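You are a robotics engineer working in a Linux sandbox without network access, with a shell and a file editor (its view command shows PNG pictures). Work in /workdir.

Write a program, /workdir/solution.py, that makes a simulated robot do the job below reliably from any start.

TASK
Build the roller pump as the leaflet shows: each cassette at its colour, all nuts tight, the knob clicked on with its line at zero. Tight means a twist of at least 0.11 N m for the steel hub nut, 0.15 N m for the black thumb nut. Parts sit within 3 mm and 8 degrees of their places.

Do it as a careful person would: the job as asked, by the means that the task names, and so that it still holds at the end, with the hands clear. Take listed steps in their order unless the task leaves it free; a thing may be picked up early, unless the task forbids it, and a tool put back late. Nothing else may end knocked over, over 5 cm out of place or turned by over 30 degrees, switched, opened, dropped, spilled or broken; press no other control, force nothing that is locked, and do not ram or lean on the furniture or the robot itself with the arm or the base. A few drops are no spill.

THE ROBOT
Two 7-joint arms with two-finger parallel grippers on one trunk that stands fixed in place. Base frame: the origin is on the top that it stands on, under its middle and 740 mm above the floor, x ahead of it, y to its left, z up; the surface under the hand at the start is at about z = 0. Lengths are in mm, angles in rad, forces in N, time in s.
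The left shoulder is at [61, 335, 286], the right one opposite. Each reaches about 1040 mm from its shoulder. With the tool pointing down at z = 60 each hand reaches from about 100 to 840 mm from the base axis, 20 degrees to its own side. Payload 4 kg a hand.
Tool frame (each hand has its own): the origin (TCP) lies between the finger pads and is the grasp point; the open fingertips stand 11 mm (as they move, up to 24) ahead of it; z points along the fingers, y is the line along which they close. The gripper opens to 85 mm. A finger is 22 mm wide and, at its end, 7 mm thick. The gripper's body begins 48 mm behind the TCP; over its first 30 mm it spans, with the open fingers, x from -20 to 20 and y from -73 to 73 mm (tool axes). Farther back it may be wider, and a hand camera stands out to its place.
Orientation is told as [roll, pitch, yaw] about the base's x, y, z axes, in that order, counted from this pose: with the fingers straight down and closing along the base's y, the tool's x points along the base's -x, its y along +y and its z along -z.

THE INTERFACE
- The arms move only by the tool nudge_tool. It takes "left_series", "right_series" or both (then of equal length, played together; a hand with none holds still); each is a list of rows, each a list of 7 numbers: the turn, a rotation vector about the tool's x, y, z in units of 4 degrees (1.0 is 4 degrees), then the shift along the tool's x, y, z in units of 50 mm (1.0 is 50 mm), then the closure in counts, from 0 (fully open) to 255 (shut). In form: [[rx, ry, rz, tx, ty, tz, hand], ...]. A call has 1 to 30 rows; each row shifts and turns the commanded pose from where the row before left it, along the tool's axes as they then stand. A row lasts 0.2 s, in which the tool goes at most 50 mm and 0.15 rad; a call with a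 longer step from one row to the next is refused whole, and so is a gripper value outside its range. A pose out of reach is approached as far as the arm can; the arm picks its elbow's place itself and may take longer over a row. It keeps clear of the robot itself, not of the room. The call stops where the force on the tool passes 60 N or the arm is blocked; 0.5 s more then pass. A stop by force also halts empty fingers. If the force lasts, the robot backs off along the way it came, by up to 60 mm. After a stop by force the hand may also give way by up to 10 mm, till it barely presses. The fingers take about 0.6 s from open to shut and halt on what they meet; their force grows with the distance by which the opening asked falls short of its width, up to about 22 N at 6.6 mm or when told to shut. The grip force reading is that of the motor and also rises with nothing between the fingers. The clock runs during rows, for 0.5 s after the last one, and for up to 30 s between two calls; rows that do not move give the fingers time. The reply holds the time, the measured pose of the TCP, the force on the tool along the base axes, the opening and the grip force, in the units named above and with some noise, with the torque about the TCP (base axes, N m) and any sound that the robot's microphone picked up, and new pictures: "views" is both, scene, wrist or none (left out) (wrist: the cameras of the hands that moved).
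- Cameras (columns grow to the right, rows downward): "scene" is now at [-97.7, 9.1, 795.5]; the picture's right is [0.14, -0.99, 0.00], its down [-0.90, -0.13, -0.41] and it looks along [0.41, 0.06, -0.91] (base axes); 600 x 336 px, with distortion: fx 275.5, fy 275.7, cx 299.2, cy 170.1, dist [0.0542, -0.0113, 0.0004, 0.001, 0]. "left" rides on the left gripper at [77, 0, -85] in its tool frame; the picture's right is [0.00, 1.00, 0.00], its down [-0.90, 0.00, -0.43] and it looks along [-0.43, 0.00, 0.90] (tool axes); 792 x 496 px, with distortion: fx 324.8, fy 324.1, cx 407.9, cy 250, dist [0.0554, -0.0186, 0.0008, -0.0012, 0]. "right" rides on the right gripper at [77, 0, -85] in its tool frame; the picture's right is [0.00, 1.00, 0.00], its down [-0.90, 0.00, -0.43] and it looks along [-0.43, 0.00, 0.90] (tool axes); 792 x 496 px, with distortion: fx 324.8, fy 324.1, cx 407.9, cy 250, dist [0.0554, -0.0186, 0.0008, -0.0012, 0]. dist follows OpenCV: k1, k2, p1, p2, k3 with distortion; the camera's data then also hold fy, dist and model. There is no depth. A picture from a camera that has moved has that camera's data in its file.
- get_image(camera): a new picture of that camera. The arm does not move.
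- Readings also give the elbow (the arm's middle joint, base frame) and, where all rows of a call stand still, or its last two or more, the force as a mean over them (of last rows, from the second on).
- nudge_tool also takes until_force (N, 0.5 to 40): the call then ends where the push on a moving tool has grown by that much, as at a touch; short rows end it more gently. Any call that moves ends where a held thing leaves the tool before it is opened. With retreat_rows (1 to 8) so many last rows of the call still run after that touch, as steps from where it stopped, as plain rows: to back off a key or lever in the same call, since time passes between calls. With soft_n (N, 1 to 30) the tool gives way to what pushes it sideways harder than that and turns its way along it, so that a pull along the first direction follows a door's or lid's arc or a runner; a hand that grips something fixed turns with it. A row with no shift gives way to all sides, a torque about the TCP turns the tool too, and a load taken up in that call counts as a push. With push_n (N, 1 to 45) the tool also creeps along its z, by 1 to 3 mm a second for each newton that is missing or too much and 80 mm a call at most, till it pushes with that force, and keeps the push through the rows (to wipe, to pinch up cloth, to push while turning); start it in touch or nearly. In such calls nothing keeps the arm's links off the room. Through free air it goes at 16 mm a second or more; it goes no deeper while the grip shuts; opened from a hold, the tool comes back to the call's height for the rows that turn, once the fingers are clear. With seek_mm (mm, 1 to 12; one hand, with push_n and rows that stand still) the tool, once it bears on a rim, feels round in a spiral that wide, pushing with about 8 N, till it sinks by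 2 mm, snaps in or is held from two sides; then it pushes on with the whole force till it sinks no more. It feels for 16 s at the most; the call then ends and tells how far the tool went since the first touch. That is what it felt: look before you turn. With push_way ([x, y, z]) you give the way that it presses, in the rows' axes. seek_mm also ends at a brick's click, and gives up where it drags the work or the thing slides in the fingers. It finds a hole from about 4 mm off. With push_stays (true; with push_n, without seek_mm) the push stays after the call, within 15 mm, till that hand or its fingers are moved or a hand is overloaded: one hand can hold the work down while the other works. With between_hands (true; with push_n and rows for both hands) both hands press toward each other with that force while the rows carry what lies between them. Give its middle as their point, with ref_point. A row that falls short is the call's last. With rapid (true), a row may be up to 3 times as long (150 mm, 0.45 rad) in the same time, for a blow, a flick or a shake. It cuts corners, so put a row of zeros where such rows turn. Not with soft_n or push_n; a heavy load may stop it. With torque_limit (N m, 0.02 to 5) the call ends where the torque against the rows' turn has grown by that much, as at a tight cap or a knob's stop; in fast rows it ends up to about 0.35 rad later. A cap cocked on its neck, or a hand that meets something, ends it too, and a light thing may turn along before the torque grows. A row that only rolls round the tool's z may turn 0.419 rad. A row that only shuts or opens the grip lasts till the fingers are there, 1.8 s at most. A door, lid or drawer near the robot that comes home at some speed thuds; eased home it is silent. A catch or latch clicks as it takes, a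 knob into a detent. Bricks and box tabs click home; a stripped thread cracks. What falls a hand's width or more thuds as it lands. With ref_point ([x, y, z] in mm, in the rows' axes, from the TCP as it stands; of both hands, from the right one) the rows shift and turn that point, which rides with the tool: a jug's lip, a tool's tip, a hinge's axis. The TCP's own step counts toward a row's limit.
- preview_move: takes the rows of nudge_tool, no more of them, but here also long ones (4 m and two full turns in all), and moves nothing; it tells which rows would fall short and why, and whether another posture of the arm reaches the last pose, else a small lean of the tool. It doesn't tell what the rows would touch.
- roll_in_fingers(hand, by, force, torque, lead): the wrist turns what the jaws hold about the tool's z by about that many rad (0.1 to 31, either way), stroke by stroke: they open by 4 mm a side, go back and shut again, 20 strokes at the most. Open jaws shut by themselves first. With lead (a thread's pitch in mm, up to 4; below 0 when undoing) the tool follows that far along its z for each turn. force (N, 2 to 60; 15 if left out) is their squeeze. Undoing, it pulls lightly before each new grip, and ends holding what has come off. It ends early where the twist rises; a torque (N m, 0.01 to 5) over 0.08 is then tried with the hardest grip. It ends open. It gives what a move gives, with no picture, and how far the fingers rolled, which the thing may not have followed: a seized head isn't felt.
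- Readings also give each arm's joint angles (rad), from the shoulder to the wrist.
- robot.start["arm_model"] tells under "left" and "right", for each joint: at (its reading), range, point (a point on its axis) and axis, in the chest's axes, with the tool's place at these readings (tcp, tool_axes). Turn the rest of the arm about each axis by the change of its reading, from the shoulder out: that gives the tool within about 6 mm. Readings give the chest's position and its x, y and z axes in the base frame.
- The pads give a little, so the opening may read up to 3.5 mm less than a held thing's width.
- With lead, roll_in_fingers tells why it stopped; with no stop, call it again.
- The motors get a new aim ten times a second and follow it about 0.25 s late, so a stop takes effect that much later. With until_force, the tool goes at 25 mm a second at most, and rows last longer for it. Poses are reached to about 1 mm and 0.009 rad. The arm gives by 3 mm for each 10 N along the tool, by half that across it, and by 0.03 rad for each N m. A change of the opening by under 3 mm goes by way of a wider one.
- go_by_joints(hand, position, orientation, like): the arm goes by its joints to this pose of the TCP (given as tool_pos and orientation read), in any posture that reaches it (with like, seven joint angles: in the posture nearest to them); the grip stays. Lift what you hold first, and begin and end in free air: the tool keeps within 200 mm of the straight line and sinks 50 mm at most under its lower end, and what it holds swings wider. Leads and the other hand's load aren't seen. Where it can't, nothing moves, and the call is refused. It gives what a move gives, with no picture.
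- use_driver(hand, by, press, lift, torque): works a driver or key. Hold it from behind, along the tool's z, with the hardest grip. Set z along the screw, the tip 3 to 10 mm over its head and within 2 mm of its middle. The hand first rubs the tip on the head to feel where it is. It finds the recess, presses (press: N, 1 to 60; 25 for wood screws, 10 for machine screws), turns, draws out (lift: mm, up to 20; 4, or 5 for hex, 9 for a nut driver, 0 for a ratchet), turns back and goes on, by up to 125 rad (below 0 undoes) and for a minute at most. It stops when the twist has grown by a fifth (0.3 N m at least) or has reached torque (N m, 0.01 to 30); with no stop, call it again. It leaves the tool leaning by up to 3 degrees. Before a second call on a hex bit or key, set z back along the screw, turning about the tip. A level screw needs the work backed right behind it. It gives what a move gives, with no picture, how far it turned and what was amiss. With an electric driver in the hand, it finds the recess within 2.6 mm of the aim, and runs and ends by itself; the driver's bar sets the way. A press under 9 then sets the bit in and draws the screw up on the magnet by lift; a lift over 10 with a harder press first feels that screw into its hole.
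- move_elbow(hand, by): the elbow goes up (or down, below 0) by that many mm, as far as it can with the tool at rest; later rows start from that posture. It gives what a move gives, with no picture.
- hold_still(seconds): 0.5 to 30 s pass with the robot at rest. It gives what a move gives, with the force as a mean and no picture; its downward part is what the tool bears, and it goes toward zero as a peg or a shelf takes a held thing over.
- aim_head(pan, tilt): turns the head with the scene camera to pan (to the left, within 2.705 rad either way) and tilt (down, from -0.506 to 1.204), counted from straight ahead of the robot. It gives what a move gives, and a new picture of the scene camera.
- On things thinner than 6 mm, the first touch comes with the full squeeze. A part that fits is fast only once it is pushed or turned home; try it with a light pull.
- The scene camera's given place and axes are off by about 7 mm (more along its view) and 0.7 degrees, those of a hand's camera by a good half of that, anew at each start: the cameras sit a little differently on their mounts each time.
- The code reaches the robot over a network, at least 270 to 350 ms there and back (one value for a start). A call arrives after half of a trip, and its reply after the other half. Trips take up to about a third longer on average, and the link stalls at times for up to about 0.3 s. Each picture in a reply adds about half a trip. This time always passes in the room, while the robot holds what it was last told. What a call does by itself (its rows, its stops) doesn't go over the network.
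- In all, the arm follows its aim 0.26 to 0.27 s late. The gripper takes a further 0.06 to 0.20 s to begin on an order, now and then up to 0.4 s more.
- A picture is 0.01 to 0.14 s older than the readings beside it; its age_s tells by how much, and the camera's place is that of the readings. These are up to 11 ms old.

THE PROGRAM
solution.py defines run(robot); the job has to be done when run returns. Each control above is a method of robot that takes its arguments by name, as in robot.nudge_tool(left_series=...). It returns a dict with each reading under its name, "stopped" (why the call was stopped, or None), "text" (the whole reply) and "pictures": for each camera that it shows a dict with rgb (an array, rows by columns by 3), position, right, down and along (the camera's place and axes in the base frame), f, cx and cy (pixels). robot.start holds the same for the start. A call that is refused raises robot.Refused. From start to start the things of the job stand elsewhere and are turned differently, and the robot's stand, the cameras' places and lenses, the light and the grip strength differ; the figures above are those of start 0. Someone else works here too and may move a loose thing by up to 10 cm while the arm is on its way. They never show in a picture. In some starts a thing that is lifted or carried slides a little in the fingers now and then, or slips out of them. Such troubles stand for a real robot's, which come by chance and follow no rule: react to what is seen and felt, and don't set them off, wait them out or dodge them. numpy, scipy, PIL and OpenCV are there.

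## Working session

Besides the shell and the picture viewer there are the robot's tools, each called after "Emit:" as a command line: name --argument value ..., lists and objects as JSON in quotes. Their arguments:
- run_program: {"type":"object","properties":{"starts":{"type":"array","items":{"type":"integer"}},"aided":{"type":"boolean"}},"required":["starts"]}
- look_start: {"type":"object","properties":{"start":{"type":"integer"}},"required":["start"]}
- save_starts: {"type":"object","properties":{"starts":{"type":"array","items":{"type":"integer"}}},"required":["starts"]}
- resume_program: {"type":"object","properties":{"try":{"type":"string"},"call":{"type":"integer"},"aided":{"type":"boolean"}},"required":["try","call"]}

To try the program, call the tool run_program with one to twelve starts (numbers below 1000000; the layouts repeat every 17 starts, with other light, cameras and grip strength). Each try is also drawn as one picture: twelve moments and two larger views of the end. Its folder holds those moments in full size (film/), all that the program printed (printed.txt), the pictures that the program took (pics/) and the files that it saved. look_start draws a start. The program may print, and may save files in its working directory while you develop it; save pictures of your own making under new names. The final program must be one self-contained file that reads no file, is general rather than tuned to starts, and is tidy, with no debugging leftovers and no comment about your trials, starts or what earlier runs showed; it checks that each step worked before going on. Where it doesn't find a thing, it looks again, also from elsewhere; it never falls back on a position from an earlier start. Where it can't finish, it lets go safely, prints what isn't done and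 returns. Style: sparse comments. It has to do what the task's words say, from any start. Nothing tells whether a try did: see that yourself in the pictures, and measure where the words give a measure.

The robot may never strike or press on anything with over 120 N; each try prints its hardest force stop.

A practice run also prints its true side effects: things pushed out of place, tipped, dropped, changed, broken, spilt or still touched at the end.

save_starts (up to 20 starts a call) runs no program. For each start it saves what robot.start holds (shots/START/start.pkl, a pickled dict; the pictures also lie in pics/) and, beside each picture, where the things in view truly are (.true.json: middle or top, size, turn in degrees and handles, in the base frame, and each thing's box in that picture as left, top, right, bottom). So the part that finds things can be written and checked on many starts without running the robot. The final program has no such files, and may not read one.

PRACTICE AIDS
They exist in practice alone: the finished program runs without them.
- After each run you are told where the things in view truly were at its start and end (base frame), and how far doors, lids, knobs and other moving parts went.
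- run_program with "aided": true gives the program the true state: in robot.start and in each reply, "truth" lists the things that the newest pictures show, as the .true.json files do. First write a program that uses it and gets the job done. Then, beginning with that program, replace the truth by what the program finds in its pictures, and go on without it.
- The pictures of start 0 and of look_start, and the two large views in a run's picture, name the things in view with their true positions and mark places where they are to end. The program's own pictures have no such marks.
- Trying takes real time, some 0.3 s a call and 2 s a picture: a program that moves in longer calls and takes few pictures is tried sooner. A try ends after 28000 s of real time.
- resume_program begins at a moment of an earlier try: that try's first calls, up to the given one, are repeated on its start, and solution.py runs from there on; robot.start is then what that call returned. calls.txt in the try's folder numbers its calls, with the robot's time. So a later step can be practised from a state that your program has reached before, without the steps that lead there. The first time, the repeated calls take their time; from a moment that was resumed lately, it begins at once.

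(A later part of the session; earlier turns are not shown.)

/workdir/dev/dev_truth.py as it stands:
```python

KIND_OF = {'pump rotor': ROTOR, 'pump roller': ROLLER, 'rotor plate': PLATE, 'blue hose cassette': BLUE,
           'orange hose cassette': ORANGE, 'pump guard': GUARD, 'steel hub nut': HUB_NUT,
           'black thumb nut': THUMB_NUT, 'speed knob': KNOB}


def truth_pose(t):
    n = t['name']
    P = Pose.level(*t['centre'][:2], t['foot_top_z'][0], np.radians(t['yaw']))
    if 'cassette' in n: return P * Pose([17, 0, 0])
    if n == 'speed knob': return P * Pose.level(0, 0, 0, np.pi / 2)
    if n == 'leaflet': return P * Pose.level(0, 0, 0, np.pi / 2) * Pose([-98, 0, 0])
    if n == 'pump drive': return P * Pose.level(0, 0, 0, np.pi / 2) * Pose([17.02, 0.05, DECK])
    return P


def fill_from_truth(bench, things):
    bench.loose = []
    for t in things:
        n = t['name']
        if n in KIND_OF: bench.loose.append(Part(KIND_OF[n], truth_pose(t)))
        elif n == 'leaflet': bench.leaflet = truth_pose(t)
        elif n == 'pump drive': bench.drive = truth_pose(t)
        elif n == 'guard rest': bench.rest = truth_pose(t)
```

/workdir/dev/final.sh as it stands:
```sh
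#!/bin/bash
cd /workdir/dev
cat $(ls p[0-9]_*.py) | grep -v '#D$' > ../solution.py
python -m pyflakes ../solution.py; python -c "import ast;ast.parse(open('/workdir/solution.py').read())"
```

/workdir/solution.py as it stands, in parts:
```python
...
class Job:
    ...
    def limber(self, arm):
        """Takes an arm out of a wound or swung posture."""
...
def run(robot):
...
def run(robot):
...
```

Emit:
run_program --starts '[131,509,142,140,148,149,150,152,153,154,155,156]' --aided true

```text
start 131: the program ran to its end; ended at 1219 s after 375 calls; force stops 0; side effects: none; picture: runs/022_start131/film.png
truly, at the start (base frame, mm): pump rotor middle [526.0, 220.0, 16.0], turned -154.0 degrees; pump roller middle [336.0, 87.0, 9.0], turned -130.0 degrees; pump roller middle [320.0, 256.0, 9.0], turned -1.0 degrees; pump roller middle [299.0, 84.0, 9.0], turned -117.0 degrees; pump roller middle [306.0, 135.0, 9.0], turned -123.0 degrees; rotor plate middle [85.0, 173.0, 7.0], turned 60.0 degrees; blue hose cassette middle [171.0, -311.0, 18.0], turned -84.0 degrees; orange hose cassette middle [189.0, -477.0, 18.0], turned -22.0 degrees; pump guard middle [336.0, -284.0, 16.0], turned -70.0 degrees; steel hub nut middle [422.0, 100.0, 7.0], turned 1.0 degrees; black thumb nut middle [385.0, -414.0, 7.0], turned -98.0 degrees; black thumb nut middle [369.0, -473.0, 7.0], turned -156.0 degrees; speed knob middle [289.0, 303.0, 9.0], turned -173.0 degrees; leaflet middle [602.0, -78.0, 133.0], turned -100.0 degrees; pump drive middle [323.0, -100.0, 54.0], turned -90.0 degrees; guard rest middle [336.0, -284.0, 7.0], turned -70.0 degrees
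truly, at the end (base frame, mm): pump rotor middle [340.0, -101.0, 77.0], turned -178.0 degrees; pump roller middle [341.0, -122.0, 79.0], turned -171.0 degrees; pump roller middle [361.0, -101.0, 79.0], turned -75.0 degrees; rotor plate middle [340.0, -100.0, 96.0], turned 92.0 degrees; blue hose cassette middle [340.0, -63.0, 78.0], turned 90.0 degrees; orange hose cassette middle [340.0, -137.0, 78.0], turned -91.0 degrees; pump guard middle [340.0, -101.0, 99.0], turned 90.0 degrees; steel hub nut middle [340.0, -101.0, 110.0], turned 85.0 degrees; black thumb nut middle [340.0, -47.0, 109.0], turned 32.0 degrees; black thumb nut middle [340.0, -155.0, 109.0], turned -12.0 degrees; speed knob middle [274.0, -148.0, 70.0], turned -90.0 degrees; leaflet middle [602.0, -78.0, 133.0], turned -100.0 degrees; guard rest middle [336.0, -284.0, 7.0], turned -70.0 degrees
open: []

start 509: the program ran to its end; ended at 1333 s after 419 calls; force stops 0; side effects: none; picture: runs/022_start509/film.png
truly, at the start (base frame, mm): pump rotor middle [325.0, 78.0, 16.0], turned -102.0 degrees; pump roller middle [285.0, -35.0, 9.0], turned -96.0 degrees; pump roller middle [251.0, 141.0, 9.0], turned 104.0 degrees; pump roller middle [297.0, -71.0, 9.0], turned 17.0 degrees; pump roller middle [349.0, 194.0, 9.0], turned -98.0 degrees; rotor plate middle [137.0, -115.0, 7.0], turned -119.0 degrees; blue hose cassette middle [240.0, -354.0, 18.0], turned 116.0 degrees; pump guard middle [376.0, -380.0, 16.0], turned -77.0 degrees; steel hub nut middle [361.0, -67.0, 7.0], turned -123.0 degrees; black thumb nut middle [294.0, -535.0, 7.0], turned 81.0 degrees; black thumb nut middle [377.0, -550.0, 7.0], turned 137.0 degrees; speed knob middle [443.0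, 151.0, 9.0], turned 33.0 degrees; pump drive middle [323.0, -200.0, 54.0], turned -90.0 degrees; leaflet middle [556.0, -222.0, 133.0], turned -92.0 degrees; guard rest middle [376.0, -380.0, 7.0], turned -77.0 degrees
truly, at the end (base frame, mm): pump rotor middle [341.0, -200.0, 77.0], turned -179.0 degrees; pump roller middle [361.0, -200.0, 79.0], turned -69.0 degrees; rotor plate middle [340.0, -201.0, 96.0], turned -88.0 degrees; blue hose cassette middle [340.0, -163.0, 78.0], turned 90.0 degrees; orange hose cassette middle [341.0, -237.0, 78.0], turned -90.0 degrees; pump guard middle [340.0, -201.0, 99.0], turned 90.0 degrees; steel hub nut middle [340.0, -201.0, 110.0], turned -53.0 degrees; black thumb nut middle [340.0, -147.0, 109.0], turned -130.0 degrees; black thumb nut middle [340.0, -255.0, 109.0], turned -83.0 degrees; speed knob middle [274.0, -249.0, 70.0], turned -90.0 degrees; leaflet middle [556.0, -222.0, 133.0], turned -92.0 degrees; guard rest middle [376.0, -380.0, 7.0], turned -77.0 degrees; pump drive middle [323.0, -201.0, 54.0], turned -90.0 degrees
open: []

start 142: the program ran to its end; ended at 1255 s after 399 calls; force stops 0; side effects: none; picture: runs/022_start142/film.png
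truly, at the start (base frame, mm): pump rotor middle [300.0, 285.0, 16.0], turned -77.0 degrees; pump roller middle [103.0, -128.0, 9.0], turned 139.0 degrees; pump roller middle [121.0, 128.0, 9.0], turned 72.0 degrees; pump roller middle [319.0, 60.0, 9.0], turned -11.0 degrees; pump roller middle [264.0, 73.0, 9.0], turned -42.0 degrees; rotor plate middle [191.0, 0.0, 7.0], turned -137.0 degrees; blue hose cassette middle [174.0, -332.0, 18.0], turned -120.0 degrees; orange hose cassette middle [-7.0, -449.0, 18.0], turned 27.0 degrees; pump guard middle [315.0, -323.0, 16.0], turned -71.0 degrees; steel hub nut middle [402.0, 117.0, 7.0], turned 15.0 degrees; black thumb nut middle [239.0, -511.0, 7.0], turned 41.0 degrees; black thumb nut middle [293.0, -453.0, 7.0], turned 0.0 degrees; speed knob middle [430.0, 212.0, 9.0], turned 178.0 degrees; leaflet middle [505.0, -212.0, 133.0], turned -92.0 degrees; pump drive middle [273.0, -150.0, 54.0], turned -90.0 degrees; guard rest middle [315.0, -323.0, 7.0], turned -71.0 degrees
truly, at the end (base frame, mm): pump rotor middle [290.0, -150.0, 77.0], turned -92.0 degrees; pump roller middle [311.0, -151.0, 79.0], turned 1.0 degrees; rotor plate middle [290.0, -150.0, 96.0], turned -92.0 degrees; blue hose cassette middle [290.0, -113.0, 78.0], turned 90.0 degrees; orange hose cassette middle [290.0, -187.0, 78.0], turned -90.0 degrees; pump guard middle [290.0, -150.0, 99.0], turned 90.0 degrees; steel hub nut middle [290.0, -150.0, 110.0], turned 92.0 degrees; black thumb nut middle [290.0, -204.0, 109.0], turned -157.0 degrees; black thumb nut middle [290.0, -96.0, 109.0], turned 172.0 degrees; speed knob middle [224.0, -198.0, 70.0], turned -90.0 degrees; leaflet middle [505.0, -212.0, 133.0], turned -92.0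 degrees
open: []

start 140: the program ran to its end; ended at 1237 s after 395 calls; force stops 0; side effects: none; picture: runs/022_start140/film.png
truly, at the start (base frame, mm): pump rotor middle [392.0, 178.0, 16.0], turned 116.0 degrees; pump roller middle [307.0, 83.0, 9.0], turned 121.0 degrees; pump roller middle [129.0, 172.0, 9.0], turned -19.0 degrees; pump roller middle [203.0, 44.0, 9.0], turned -119.0 degrees; pump roller middle [318.0, 4.0, 9.0], turned 40.0 degrees; rotor plate middle [128.0, -104.0, 7.0], turned 115.0 degrees; blue hose cassette middle [105.0, -220.0, 18.0], turned -70.0 degrees; orange hose cassette middle [188.0, -351.0, 18.0], turned 78.0 degrees; pump guard middle [341.0, -343.0, 16.0], turned -99.0 degrees; steel hub nut middle [232.0, 4.0, 7.0], turned -96.0 degrees; black thumb nut middle [219.0, -426.0, 7.0], turned -65.0 degrees; black thumb nut middle [488.0, -382.0, 7.0], turned -120.0 degrees; speed knob middle [328.0, 264.0, 9.0], turned 11.0 degrees; leaflet middle [536.0, -110.0, 133.0], turned -101.0 degrees; pump drive middle [273.0, -150.0, 54.0], turned -90.0 degrees; guard rest middle [341.0, -343.0, 7.0], turned -99.0 degrees
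truly, at the end (base frame, mm): pump rotor middle [290.0, -151.0, 77.0], turned 91.0 degrees; pump roller middle [311.0, -150.0, 79.0], turned -59.0 degrees; pump roller middle [270.0, -151.0, 79.0], turned -20.0 degrees; rotor plate middle [290.0, -151.0, 96.0], turned 91.0 degrees; blue hose cassette middle [290.0, -114.0, 78.0], turned 91.0 degrees; orange hose cassette middle [290.0, -188.0, 78.0], turned -90.0 degrees; pump guard middle [291.0, -150.0, 99.0], turned -90.0 degrees; steel hub nut middle [290.0, -150.0, 110.0], turned 45.0 degrees; black thumb nut middle [290.0, -204.0, 109.0], turned 61.0 degrees; black thumb nut middle [290.0, -96.0, 109.0], turned 95.0 degrees; speed knob middle [224.0, -198.0, 70.0], turned -91.0 degrees; leaflet middle [536.0, -110.0, 133.0], turned -101.0 degrees; guard rest middle [341.0, -343.0, 7.0], turned -99.0 degrees
open: []

start 148: the program ran to its end; ended at 1175 s after 357 calls; force stops 0; side effects: none; picture: runs/022_start148/film.png
truly, at the start (base frame, mm): pump rotor middle [526.0, 220.0, 16.0], turned -154.0 degrees; pump roller middle [336.0, 87.0, 9.0], turned -130.0 degrees; pump roller middle [320.0, 256.0, 9.0], turned -1.0 degrees; pump roller middle [299.0, 84.0, 9.0], turned -117.0 degrees; pump roller middle [306.0, 135.0, 9.0], turned -123.0 degrees; rotor plate middle [85.0, 173.0, 7.0], turned 60.0 degrees; blue hose cassette middle [171.0, -311.0, 18.0], turned -84.0 degrees; orange hose cassette middle [189.0, -477.0, 18.0], turned -22.0 degrees; pump guard middle [336.0, -284.0, 16.0], turned -70.0 degrees; steel hub nut middle [422.0, 100.0, 7.0], turned 1.0 degrees; black thumb nut middle [385.0, -414.0, 7.0], turned -98.0 degrees; black thumb nut middle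 [368.0, -473.0, 7.0], turned -156.0 degrees; speed knob middle [289.0, 303.0, 9.0], turned -174.0 degrees; pump drive middle [323.0, -100.0, 54.0], turned -90.0 degrees; leaflet middle [602.0, -78.0, 133.0], turned -100.0 degrees; guard rest middle [336.0, -284.0, 7.0], turned -70.0 degrees
truly, at the end (base frame, mm): pump rotor middle [340.0, -100.0, 77.0], turned 178.0 degrees; pump roller middle [340.0, -121.0, 79.0], turned -176.0 degrees; pump roller middle [361.0, -102.0, 79.0], turned 13.0 degrees; rotor plate middle [341.0, -100.0, 96.0], turned 87.0 degrees; blue hose cassette middle [341.0, -63.0, 78.0], turned 90.0 degrees; orange hose cassette middle [340.0, -137.0, 78.0], turned -90.0 degrees; pump guard middle [341.0, -100.0, 99.0], turned 90.0 degrees; steel hub nut middle [340.0, -100.0, 110.0], turned 84.0 degrees; black thumb nut middle [340.0, -46.0, 109.0], turned 41.0 degrees; black thumb nut middle [340.0, -154.0, 109.0], turned -13.0 degrees; speed knob middle [274.0, -148.0, 70.0], turned -90.0 degrees; leaflet middle [602.0, -78.0, 133.0], turned -100.0 degrees; guard rest middle [336.0, -284.0, 7.0], turned -70.0 degrees
open: []

start 149: the program ran to its end; ended at 1270 s after 407 calls; force stops 0; side effects: none; picture: runs/022_start149/film.png
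truly, at the start (base frame, mm): pump rotor middle [274.0, 153.0, 16.0], turned 178.0 degrees; pump roller middle [150.0, 239.0, 9.0], turned -166.0 degrees; pump roller middle [244.0, 238.0, 9.0], turned -41.0 degrees; pump roller middle [198.0, 169.0, 9.0], turned -127.0 degrees; pump roller middle [129.0, 313.0, 9.0], turned 30.0 degrees; rotor plate middle [68.0, 115.0, 7.0], turned 58.0 degrees; blue hose cassette middle [53.0, -178.0, 18.0], turned 12.0 degrees; orange hose cassette middle [167.0, -215.0, 18.0], turned -98.0 degrees; pump guard middle [301.0, -240.0, 16.0], turned -88.0 degrees; steel hub nut middle [339.0, 250.0, 7.0], turned -112.0 degrees; black thumb nut middle [146.0, -332.0, 7.0], turned -111.0 degrees; black thumb nut middle [235.0, -318.0, 7.0], turned 172.0 degrees; speed knob middle [277.0, 290.0, 9.0], turned -151.0 degrees; leaflet middle [454.0, -39.0, 133.0], turned -92.0 degrees; pump drive middle [223.0, 0.0, 54.0], turned -90.0 degrees; guard rest middle [301.0, -240.0, 7.0], turned -88.0 degrees
truly, at the end (base frame, mm): pump rotor middle [240.0, 0.0, 77.0], turned -179.0 degrees; pump roller middle [261.0, 0.0, 79.0], turned 158.0 degrees; rotor plate middle [241.0, 0.0, 96.0], turned 1.0 degrees; blue hose cassette middle [241.0, 37.0, 78.0], turned 89.0 degrees; orange hose cassette middle [241.0, -37.0, 78.0], turned -90.0 degrees; pump guard middle [241.0, 0.0, 99.0], turned -90.0 degrees; steel hub nut middle [241.0, 0.0, 110.0], turned -57.0 degrees; black thumb nut middle [241.0, 54.0, 109.0], turned 44.0 degrees; black thumb nut middle [240.0, -54.0, 109.0], turned -2.0 degrees; speed knob middle [174.0, -48.0, 70.0], turned -90.0 degrees; leaflet middle [454.0, -39.0, 133.0], turned -92.0 degrees
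open: []

start 150: the program ran to its end; ended at 1270 s after 423 calls; force stops 0; side effects: none; picture: runs/022_start150/film.png
truly, at the start (base frame, mm): pump rotor middle [126.0, 189.0, 16.0], turned 23.0 degrees; pump roller middle [220.0, 72.0, 9.0], turned 177.0 degrees; pump roller middle [209.0, 230.0, 9.0], turned -70.0 degrees; pump roller middle [366.0, 150.0, 9.0], turned -30.0 degrees; rotor plate middle [370.0, 69.0, 7.0], turned -31.0 degrees; blue hose cassette middle [271.0, -251.0, 18.0], turned 86.0 degrees; orange hose cassette middle [170.0, -387.0, 18.0], turned 99.0 degrees; pump guard middle [375.0, -281.0, 16.0], turned -80.0 degrees; steel hub nut middle [478.0, 202.0, 7.0], turned 129.0 degrees; black thumb nut middle [398.0, -393.0, 7.0], turned -145.0 degrees; black thumb nut middle [470.0, -394.0, 7.0], turned 6.0 degrees; speed knob middle [359.0, 231.0, 9.0], turned 119.0 degrees; leaflet middle [550.0, -140.0, 133.0], turned -89.0 degrees; pump drive middle [323.0, -100.0, 54.0], turned -90.0 degrees; guard rest middle [375.0, -281.0, 7.0], turned -80.0 degrees
truly, at the end (base frame, mm): pump rotor middle [340.0, -100.0, 77.0], turned 2.0 degrees; pump roller middle [361.0, -100.0, 79.0], turned -118.0 degrees; pump roller middle [319.0, -101.0, 79.0], turned -5.0 degrees; rotor plate middle [340.0, -101.0, 96.0], turned -89.0 degrees; blue hose cassette middle [340.0, -63.0, 78.0], turned 91.0 degrees; orange hose cassette middle [340.0, -137.0, 78.0], turned -90.0 degrees; pump guard middle [340.0, -100.0, 99.0], turned -90.0 degrees; steel hub nut middle [340.0, -100.0, 110.0], turned -166.0 degrees; black thumb nut middle [340.0, -46.0, 109.0], turned 14.0 degrees; black thumb nut middle [340.0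, -154.0, 109.0], turned -126.0 degrees; speed knob middle [274.0, -148.0, 70.0], turned -91.0 degrees; leaflet middle [550.0, -140.0, 133.0], turned -89.0 degrees; guard rest middle [375.0, -281.0, 7.0], turned -80.0 degrees
open: []

start 152: the program ran to its end; ended at 1265 s after 399 calls; force stops 0; side effects: none; picture: runs/022_start152/film.png
truly, at the start (base frame, mm): pump rotor middle [324.0, 78.0, 16.0], turned -101.0 degrees; pump roller middle [285.0, -35.0, 9.0], turned -96.0 degrees; pump roller middle [250.0, 141.0, 9.0], turned 104.0 degrees; pump roller middle [297.0, -71.0, 9.0], turned 17.0 degrees; pump roller middle [349.0, 195.0, 9.0], turned -98.0 degrees; rotor plate middle [137.0, -115.0, 7.0], turned -119.0 degrees; blue hose cassette middle [240.0, -354.0, 18.0], turned 116.0 degrees; pump guard middle [376.0, -380.0, 16.0], turned -77.0 degrees; steel hub nut middle [361.0, -67.0, 7.0], turned -123.0 degrees; black thumb nut middle [377.0, -550.0, 7.0], turned 137.0 degrees; speed knob middle [443.0, 151.0, 9.0], turned 33.0 degrees; leaflet middle [556.0, -222.0, 133.0], turned -92.0 degrees; guard rest middle [376.0, -380.0, 7.0], turned -77.0 degrees; pump drive middle [323.0, -200.0, 54.0], turned -90.0 degrees
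truly, at the end (base frame, mm): pump rotor middle [340.0, -200.0, 77.0], turned -180.0 degrees; pump roller middle [361.0, -200.0, 79.0], turned -67.0 degrees; rotor plate middle [341.0, -201.0, 96.0], turned -90.0 degrees; blue hose cassette middle [340.0, -163.0, 78.0], turned 90.0 degrees; orange hose cassette middle [341.0, -237.0, 78.0], turned -90.0 degrees; pump guard middle [341.0, -200.0, 99.0], turned 90.0 degrees; steel hub nut middle [341.0, -200.0, 110.0], turned -59.0 degrees; black thumb nut middle [341.0, -146.0, 109.0], turned -120.0 degrees; black thumb nut middle [341.0, -254.0, 109.0], turned -113.0 degrees; speed knob middle [275.0, -248.0, 70.0], turned -90.0 degrees; leaflet middle [556.0, -222.0, 133.0], turned -92.0 degrees; guard rest middle [376.0, -380.0, 7.0], turned -77.0 degrees; pump drive middle [324.0, -200.0, 54.0], turned -90.0 degrees
open: []

start 153: the program ran to its end; ended at 1138 s after 338 calls; force stops 0; side effects: none; picture: runs/022_start153/film.png
truly, at the start (base frame, mm): pump rotor middle [334.0, 426.0, 16.0], turned -30.0 degrees; pump roller middle [223.0, 76.0, 9.0], turned -108.0 degrees; pump roller middle [132.0, 201.0, 9.0], turned -133.0 degrees; pump roller middle [329.0, 203.0, 9.0], turned 66.0 degrees; pump roller middle [285.0, 273.0, 9.0], turned -23.0 degrees; rotor plate middle [485.0, 399.0, 7.0], turned 79.0 degrees; blue hose cassette middle [162.0, -47.0, 18.0], turned 67.0 degrees; orange hose cassette middle [81.0, -200.0, 18.0], turned 23.0 degrees; pump guard middle [325.0, -185.0, 16.0], turned -72.0 degrees; steel hub nut middle [390.0, 249.0, 7.0], turned 104.0 degrees; black thumb nut middle [347.0, -297.0, 7.0], turned -173.0 degrees; black thumb nut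 middle [439.0, -360.0, 7.0], turned -42.0 degrees; speed knob middle [507.0, 288.0, 9.0], turned -46.0 degrees; pump drive middle [323.0, 0.0, 54.0], turned -90.0 degrees; leaflet middle [566.0, -59.0, 133.0], turned -94.0 degrees; guard rest middle [325.0, -185.0, 7.0], turned -72.0 degrees
truly, at the end (base frame, mm): pump rotor middle [341.0, 0.0, 77.0], turned -85.0 degrees; pump roller middle [361.0, 3.0, 79.0], turned 104.0 degrees; rotor plate middle [341.0, 0.0, 96.0], turned 5.0 degrees; blue hose cassette middle [341.0, 37.0, 78.0], turned 90.0 degrees; orange hose cassette middle [340.0, -36.0, 78.0], turned -90.0 degrees; pump guard middle [340.0, 0.0, 99.0], turned 90.0 degrees; steel hub nut middle [341.0, 0.0, 110.0], turned 175.0 degrees; black thumb nut middle [340.0, 54.0, 109.0], turned -40.0 degrees; black thumb nut middle [341.0, -54.0, 109.0], turned 69.0 degrees; speed knob middle [275.0, -48.0, 70.0], turned -90.0 degrees; leaflet middle [566.0, -59.0, 133.0], turned -94.0 degrees
open: []

start 154: the program ran to its end; ended at 1230 s after 396 calls; force stops 0; side effects: none; picture: runs/022_start154/film.png
truly, at the start (base frame, mm): pump rotor middle [153.0, 150.0, 16.0], turned -70.0 degrees; pump roller middle [339.0, 161.0, 9.0], turned 99.0 degrees; pump roller middle [367.0, 197.0, 9.0], turned -90.0 degrees; rotor plate middle [259.0, 88.0, 7.0], turned 123.0 degrees; blue hose cassette middle [199.0, -208.0, 18.0], turned 160.0 degrees; orange hose cassette middle [-10.0, -206.0, 18.0], turned -35.0 degrees; pump guard middle [301.0, -234.0, 16.0], turned -83.0 degrees; steel hub nut middle [345.0, 73.0, 7.0], turned -25.0 degrees; black thumb nut middle [226.0, -330.0, 7.0], turned 168.0 degrees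; black thumb nut middle [384.0, -436.0, 7.0], turned -100.0 degrees; speed knob middle [393.0, 336.0, 9.0], turned -11.0 degrees; leaflet middle [535.0, -101.0, 133.0], turned -103.0 degrees; pump drive middle [273.0, -50.0, 54.0], turned -90.0 degrees; guard rest middle [301.0, -234.0, 7.0], turned -83.0 degrees
truly, at the end (base frame, mm): pump rotor middle [290.0, -51.0, 77.0], turned -88.0 degrees; pump roller middle [311.0, -50.0, 79.0], turned -158.0 degrees; rotor plate middle [290.0, -51.0, 96.0], turned -179.0 degrees; blue hose cassette middle [291.0, -14.0, 78.0], turned 89.0 degrees; orange hose cassette middle [289.0, -88.0, 78.0], turned -91.0 degrees; pump guard middle [291.0, -51.0, 99.0], turned -91.0 degrees; steel hub nut middle [290.0, -51.0, 110.0], turned -49.0 degrees; black thumb nut middle [290.0, -105.0, 109.0], turned -114.0 degrees; black thumb nut middle [291.0, 3.0, 109.0], turned 53.0 degrees; speed knob middle [224.0, -98.0, 70.0], turned -90.0 degrees; leaflet middle [535.0, -101.0, 133.0], turned -103.0 degrees
open: []

start 155: the program ran to its end; ended at 1258 s after 385 calls; force stops 0; side effects: none; picture: runs/022_start155/film.png
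truly, at the start (base frame, mm): pump rotor middle [409.0, 125.0, 16.0], turned 89.0 degrees; pump roller middle [356.0, 9.0, 9.0], turned 78.0 degrees; pump roller middle [340.0, 82.0, 9.0], turned -146.0 degrees; pump roller middle [216.0, 79.0, 9.0], turned -40.0 degrees; pump roller middle [384.0, 47.0, 9.0], turned -45.0 degrees; rotor plate middle [254.0, -351.0, 7.0], turned -171.0 degrees; blue hose cassette middle [159.0, -313.0, 18.0], turned 1.0 degrees; pump guard middle [382.0, -367.0, 16.0], turned -94.0 degrees; steel hub nut middle [376.0, -59.0, 7.0], turned 43.0 degrees; black thumb nut middle [285.0, -464.0, 7.0], turned -19.0 degrees; black thumb nut middle [353.0, -515.0, 7.0], turned -114.0 degrees; speed knob middle [483.0, 127.0, 9.0], turned -88.0 degrees; leaflet middle [573.0, -330.0, 133.0], turned -76.0 degrees; pump drive middle [323.0, -200.0, 54.0], turned -90.0 degrees; guard rest middle [382.0, -367.0, 7.0], turned -94.0 degrees
truly, at the end (base frame, mm): pump rotor middle [341.0, -200.0, 77.0], turned -1.0 degrees; pump roller middle [361.0, -201.0, 79.0], turned 20.0 degrees; rotor plate middle [341.0, -200.0, 96.0], turned -90.0 degrees; blue hose cassette middle [340.0, -163.0, 78.0], turned 90.0 degrees; orange hose cassette middle [341.0, -237.0, 78.0], turned -90.0 degrees; pump guard middle [340.0, -200.0, 99.0], turned 90.0 degrees; steel hub nut middle [340.0, -200.0, 110.0], turned 121.0 degrees; black thumb nut middle [340.0, -254.0, 109.0], turned 122.0 degrees; black thumb nut middle [341.0, -146.0, 109.0], turned 23.0 degrees; speed knob middle [274.0, -248.0, 70.0], turned -90.0 degrees; leaflet middle [573.0, -330.0, 133.0], turned -76.0 degrees; guard rest middle [382.0, -367.0, 7.0], turned -94.0 degrees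; pump drive middle [323.0, -200.0, 54.0], turned -90.0 degrees
open: []

start 156: the program ran to its end; ended at 1313 s after 437 calls; force stops 0; side effects: none; picture: runs/022_start156/film.png
truly, at the start (base frame, mm): pump rotor middle [369.0, 409.0, 16.0], turned 10.0 degrees; pump roller middle [281.0, 181.0, 9.0], turned -63.0 degrees; pump roller middle [197.0, 294.0, 9.0], turned -71.0 degrees; pump roller middle [217.0, 252.0, 9.0], turned -94.0 degrees; pump roller middle [216.0, 149.0, 9.0], turned -58.0 degrees; rotor plate middle [125.0, 209.0, 7.0], turned 121.0 degrees; blue hose cassette middle [80.0, -125.0, 18.0], turned -137.0 degrees; orange hose cassette middle [196.0, -350.0, 18.0], turned 16.0 degrees; pump guard middle [299.0, -250.0, 16.0], turned -103.0 degrees; steel hub nut middle [384.0, 198.0, 7.0], turned -107.0 degrees; black thumb nut middle [280.0, -356.0, 7.0], turned 165.0 degrees; black thumb nut middle [484.0, -373.0, 7.0], turned -156.0 degrees; speed knob middle [395.0, 253.0, 9.0], turned -18.0 degrees; pump drive middle [323.0, 0.0, 54.0], turned -90.0 degrees; leaflet middle [599.0, -48.0, 133.0], turned -105.0 degrees; guard rest middle [299.0, -250.0, 7.0], turned -103.0 degrees
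truly, at the end (base frame, mm): pump rotor middle [340.0, 0.0, 77.0], turned -94.0 degrees; pump roller middle [361.0, -1.0, 79.0], turned -37.0 degrees; pump roller middle [319.0, 2.0, 79.0], turned -170.0 degrees; rotor plate middle [341.0, 0.0, 96.0], turned 86.0 degrees; blue hose cassette middle [340.0, 37.0, 78.0], turned 90.0 degrees; orange hose cassette middle [340.0, -37.0, 78.0], turned -90.0 degrees; pump guard middle [340.0, 0.0, 99.0], turned -90.0 degrees; steel hub nut middle [340.0, 0.0, 110.0], turned -13.0 degrees; black thumb nut middle [340.0, -54.0, 109.0], turned -71.0 degrees; black thumb nut middle [340.0, 54.0, 109.0], turned -15.0 degrees; speed knob middle [274.0, -48.0, 70.0], turned -91.0 degrees; leaflet middle [599.0, -48.0, 133.0], turned -105.0 degrees
open: []
```

```bash
cd /workdir
grep -n "Trying again\|No look\|While letting\|risk\|unwound\|slid\|heard\|twisted" runs/022_*/dbg.txt | grep -v "heard: snap" | cut -c1-200 | head -60; cd dev; python a11.py 022;  cd ..; grep -h "roll_in_fingers>" runs/022_*/dbg.txt | grep stopped | awk '{print $5}' | sort -n | xargs; grep -c "rolled \[" runs/022_*/dbg.txt | xargs
```

```text
runs/022_start131/dbg.txt:2:[3 17] unwound [ 0.02  0.38  0.03  1.08 -0.01  1.67 -0.51] [530.1 330.  399.7]
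runs/022_start140/dbg.txt:135:[244 630] risk 0.82 [ 1.05  0.75 -0.33  1.48  0.03  0.57  0.5 ]
runs/022_start142/dbg.txt:202:[362 1176] risk 1.59 [ 1.88  0.53  1.93  2.2  -0.54  1.19 -3.07]
runs/022_start142/dbg.txt:209:[375 1209] unwound [ 0.01  0.38  0.02  1.09 -0.01  1.67  0.54] [ 529.9 -330.1  400. ]
runs/022_start149/dbg.txt:230:[396 1247] risk 1.33 [ 1.15  1.   -0.26  0.82  0.22  1.34  0.74]
runs/022_start150/dbg.txt:87:[169 325] twisted 0.04 [-0.58  0.02  3.58] [1.87 1.11 6.03]
runs/022_start150/dbg.txt:88:[171 329] twisted -0.04 [ 0.02 -0.38 -0.42] [-0.35  2.03  4.99]
runs/022_start150/dbg.txt:91:Trying again: the plate does not sit well
runs/022_start155/dbg.txt:79:Trying again: the plate is not where it was
runs/022_start155/dbg.txt:226:[370 1231] risk 0.80 [ 0.55  0.56  0.15  1.69 -0.1   0.9  -0.41]
runs/022_start156/dbg.txt:12:Trying again: the rotor is not where it was
runs/022_start156/dbg.txt:96:Trying again: the right hand was stopped: stopped in row 1 (right hand): the held thing left the tool; the commanded pose is now the measured one
runs/022_start509/dbg.txt:14:Trying again: the rotor is not where it was
runs/022_start509/dbg.txt:221:[377 1208] risk 0.94 [ 0.47  0.48  0.05  1.85 -0.04  0.82  0.34]
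runs/022_start509/dbg.txt:222:   <378 nudge_tool> heard: thud | stopped in row 16 (left hand): the held thing left the tool; the commanded pose is now the measured one
runs/022_start509/dbg.txt:223:Trying again: the left hand was stopped: stopped in row 16 (left hand): the held thing left the tool; the commanded pose is now the measured one
runs/022_start509/dbg.txt:234:[407 1307] risk 0.92 [ 0.67  0.43  0.75  2.08 -0.42  0.78 -0.56]
rotor sight edges 0.52..0.70 | sight colour 0.88..0.98 | sight off 0.03..0.66 | close 0.00..0.99 | close off 0.00..1.80 | held 0.83..0.95 | in hand 0.81..0.90 | drive 0.71..0.77 | drive off 0.06..0.46 | felt z 0.05..27.19(12) | pushed z -0.03..2.19(3) | post off 0.17..0.84 | post edges 0.29..0.62 | post yaw -1.10..4.80
roller sight edges 0.64..0.79 | sight colour 0.45..0.99 | sight off 0.04..1.44 | close 0.68..0.96 | close off 0.04..0.45 | held 0.62..0.94 | in hand 0.67..0.93 | drive 0.88..1.00 | drive off 0.01..0.61 | rotor 0.49..0.91 | felt z -0.42..20.70(48) | post off 0.12..1.21 | post edges 0.38..0.65 | post yaw -0.00..-0.00 | pushed z -0.30..-0.30(1)
plate sight edges 0.64..0.82 | sight colour 0.58..0.93 | sight off 0.10..0.79 | close 0.01..0.84 | close off 0.12..0.89 | held 0.64..0.80 | in hand 0.62..0.85 | drive 0.69..0.98 | drive off 0.04..0.50 | rotor 0.39..0.57 | felt z -0.51..8.58(13) | post off 0.21..0.64 | post edges 0.68..0.78 | post yaw -2.70..7.40 | pushed z -0.10..3.48(2)
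hub nut sight edges 0.48..0.81 | sight colour 0.73..0.91 | sight off 0.08..0.99 | close 0.75..1.00 | close off 0.07..0.87 | held 0.73..1.00 | in hand 0.76..0.99 | drive 0.82..0.98 | drive off 0.04..0.47 | felt z 5.51..8.60(12) | post off 0.11..1.38 | post edges 0.57..0.75 | post yaw 0.00..0.00
blue cassette sight edges 0.65..0.79 | sight colour 0.66..0.95 | sight off 0.04..1.71 | close 0.74..1.00 | close off 0.01..0.54 | held 0.85..1.00 | in hand 0.95..1.00 | drive 0.65..0.89 | drive off 0.07..0.63 | felt z -0.24..48.16(12) | post off 0.19..0.92 | post edges 0.64..0.71 | post yaw -0.50..1.10 | pushed z -0.24..48.16(12)
orange cassette sight edges 0.63..0.81 | sight colour 0.46..0.93 | sight off 0.10..1.45 | close 0.74..0.99 | close off 0.04..1.68 | held 0.85..0.99 | in hand 0.79..0.99 | drive 0.65..0.86 | drive off 0.09..0.44 | felt z -0.51..37.67(12) | pushed z -0.61..23.99(5) | post off 0.11..0.96 | post edges 0.66..0.73 | post yaw -0.50..0.50
guard sight edges 0.60..0.65 | sight colour 0.88..1.00 | sight off 0.18..0.85 | close 0.78..0.96 | close off 0.04..0.63 | held 0.79..0.90 | in hand 0.77..0.91 | drive 0.73..0.87 | drive off 0.03..0.51 | felt z -0.51..0.95(12) | post off 0.22..1.15 | post edges 0.50..0.56 | post yaw -0.20..0.20
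thumb nut sight edges 0.59..0.72 | sight colour 0.68..0.94 | sight off 0.09..1.23 | close 0.72..0.87 | close off 0.04..0.86 | held 0.88..0.99 | in hand 0.91..1.00 | drive 0.99..1.00 | drive off 0.09..0.91 | felt z 4.80..5.70(24) | post off 0.08..0.91 | post edges 0.61..0.71 | post yaw 0.00..0.00
knob sight edges 0.55..0.71 | sight colour 0.76..0.99 | sight off 0.07..1.04 | close 0.71..0.93 | close off 0.05..0.65 | held 0.88..0.98 | in hand 0.87..1.00 | drive 0.77..1.00 | drive off 0.12..0.88 | felt z -0.31..10.19(12) | post off 0.13..0.78 | post edges 0.56..0.71 | post yaw -0.40..2.40 | pushed z -0.41..-0.10(3)
8.238 8.378 8.587 8.692 8.692 8.692 8.692 8.692 8.779 8.866 8.866 8.901 8.901 8.936 8.936 8.936 8.954 9.041 9.146 9.215 9.215 9.215 9.285 9.285 9.285 9.285 9.303 9.32 9.32 9.39 9.39 9.39 9.39 9.407 9.495 9.599
runs/022_start131/dbg.txt:9 runs/022_start140/dbg.txt:9 runs/022_start142/dbg.txt:9 runs/022_start148/dbg.txt:9 runs/022_start149/dbg.txt:9 runs/022_start150/dbg.txt:9 runs/022_start152/dbg.txt:9 runs/022_start153/dbg.txt:9 runs/022_start154/dbg.txt:9 runs/022_start155/dbg.txt:9 runs/022_start156/dbg.txt:9 runs/022_start509/dbg.txt:9
```

View /workdir/runs/022_start153/film.png

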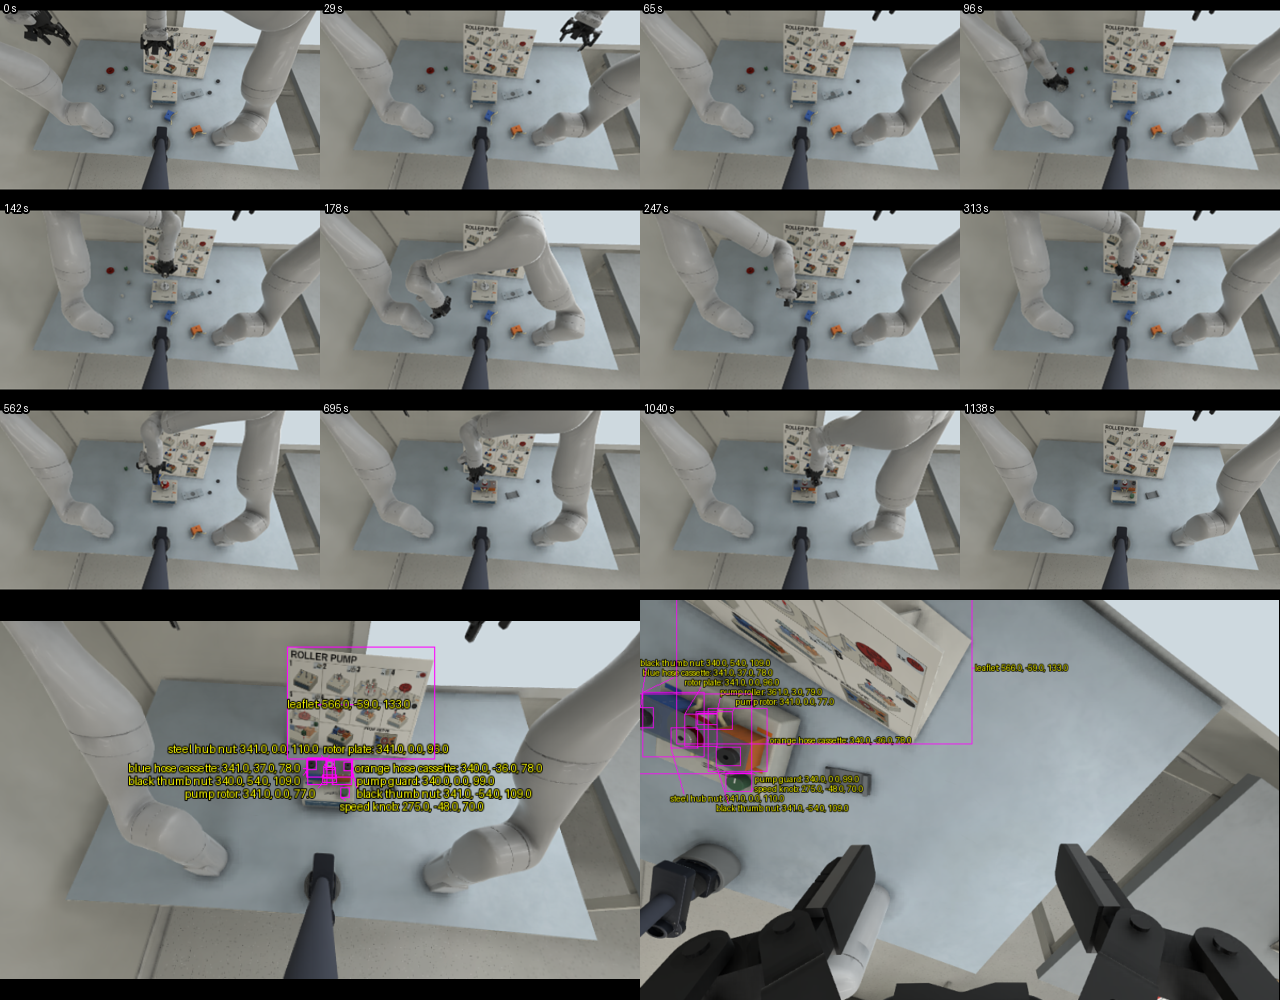

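```bash
cd /workdir/dev; ls; cat final.sh; cat build.sh; wc -l p*.py
```

```text
a1.py
a10.py
a11.py
a2.py
a3.py
a4.py
a5.py
a6.py
a7.py
a8.py
a9.py
b1.py
b2.py
b3.py
b4.py
b5.py
b6.py
b7.py
b8.py
build.sh
c1.py
cal006.pkl
cal1.py
cal2.py
calcache.pkl
cases.pkl
d1.py
d2.py
d3.py
d4.py
d5.py
data.py
dbg.txt
dev_tail.py
dev_truth.py
ed.py
ex1.py
ex2.py
ex3.py
ex4.py
ex5.py
final.sh
fk.py
layouts.pkl
lib0.py
lib1.py
m1.py
m2.py
m3.py
m4.py
m5.py
m6.py
m7.py
meas1.py
meas2.py
mock.py
mont.py
moves.pkl
old
old13
old15
old18
old20
old_p6_job.txt
p0_head.py
p1_vision.py
p2_parts.py
p3_arm.py
p4_search.py
p5_plan.py
p6_job.py
prof.py
s1.py
s2.py
s3.py
s4.py
s5.py
s6.py
t_fk.py
t_geo.py
t_geo2.py
t_geo3.py
t_hand.py
t_id.py
t_lie.py
t_link.py
t_link2.py
t_plan.py
t_r.py
t_riv.py
t_stat.py
t_sus.py
t_tab.py
t_tab2.py
t_why.py
v1.py
v2.py
vis0.py
x1.py
x2.py
x3.py
x4.py
x5.py
x6.py
x7.py
x8.py
x9.py
#!/bin/bash
cd /workdir/dev
cat $(ls p[0-9]_*.py) | grep -v '#D$' > ../solution.py
python -m pyflakes ../solution.py; python -c "import ast;ast.parse(open('/workdir/solution.py').read())"
#!/bin/bash
# build.sh experiment.py  -> dev solution
cd /workdir/dev
cat $(ls p[0-9]_*.py) dev_truth.py dev_tail.py $1 > ../solution.py
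python -m pyflakes ../solution.py 2>/dev/null; python -c "import ast;ast.parse(open('/workdir/solution.py').read())"
    97 p0_head.py
   263 p1_vision.py
   325 p2_parts.py
   232 p3_arm.py
   276 p4_search.py
   343 p5_plan.py
   565 p6_job.py
     5 prof.py
  2106 total
```

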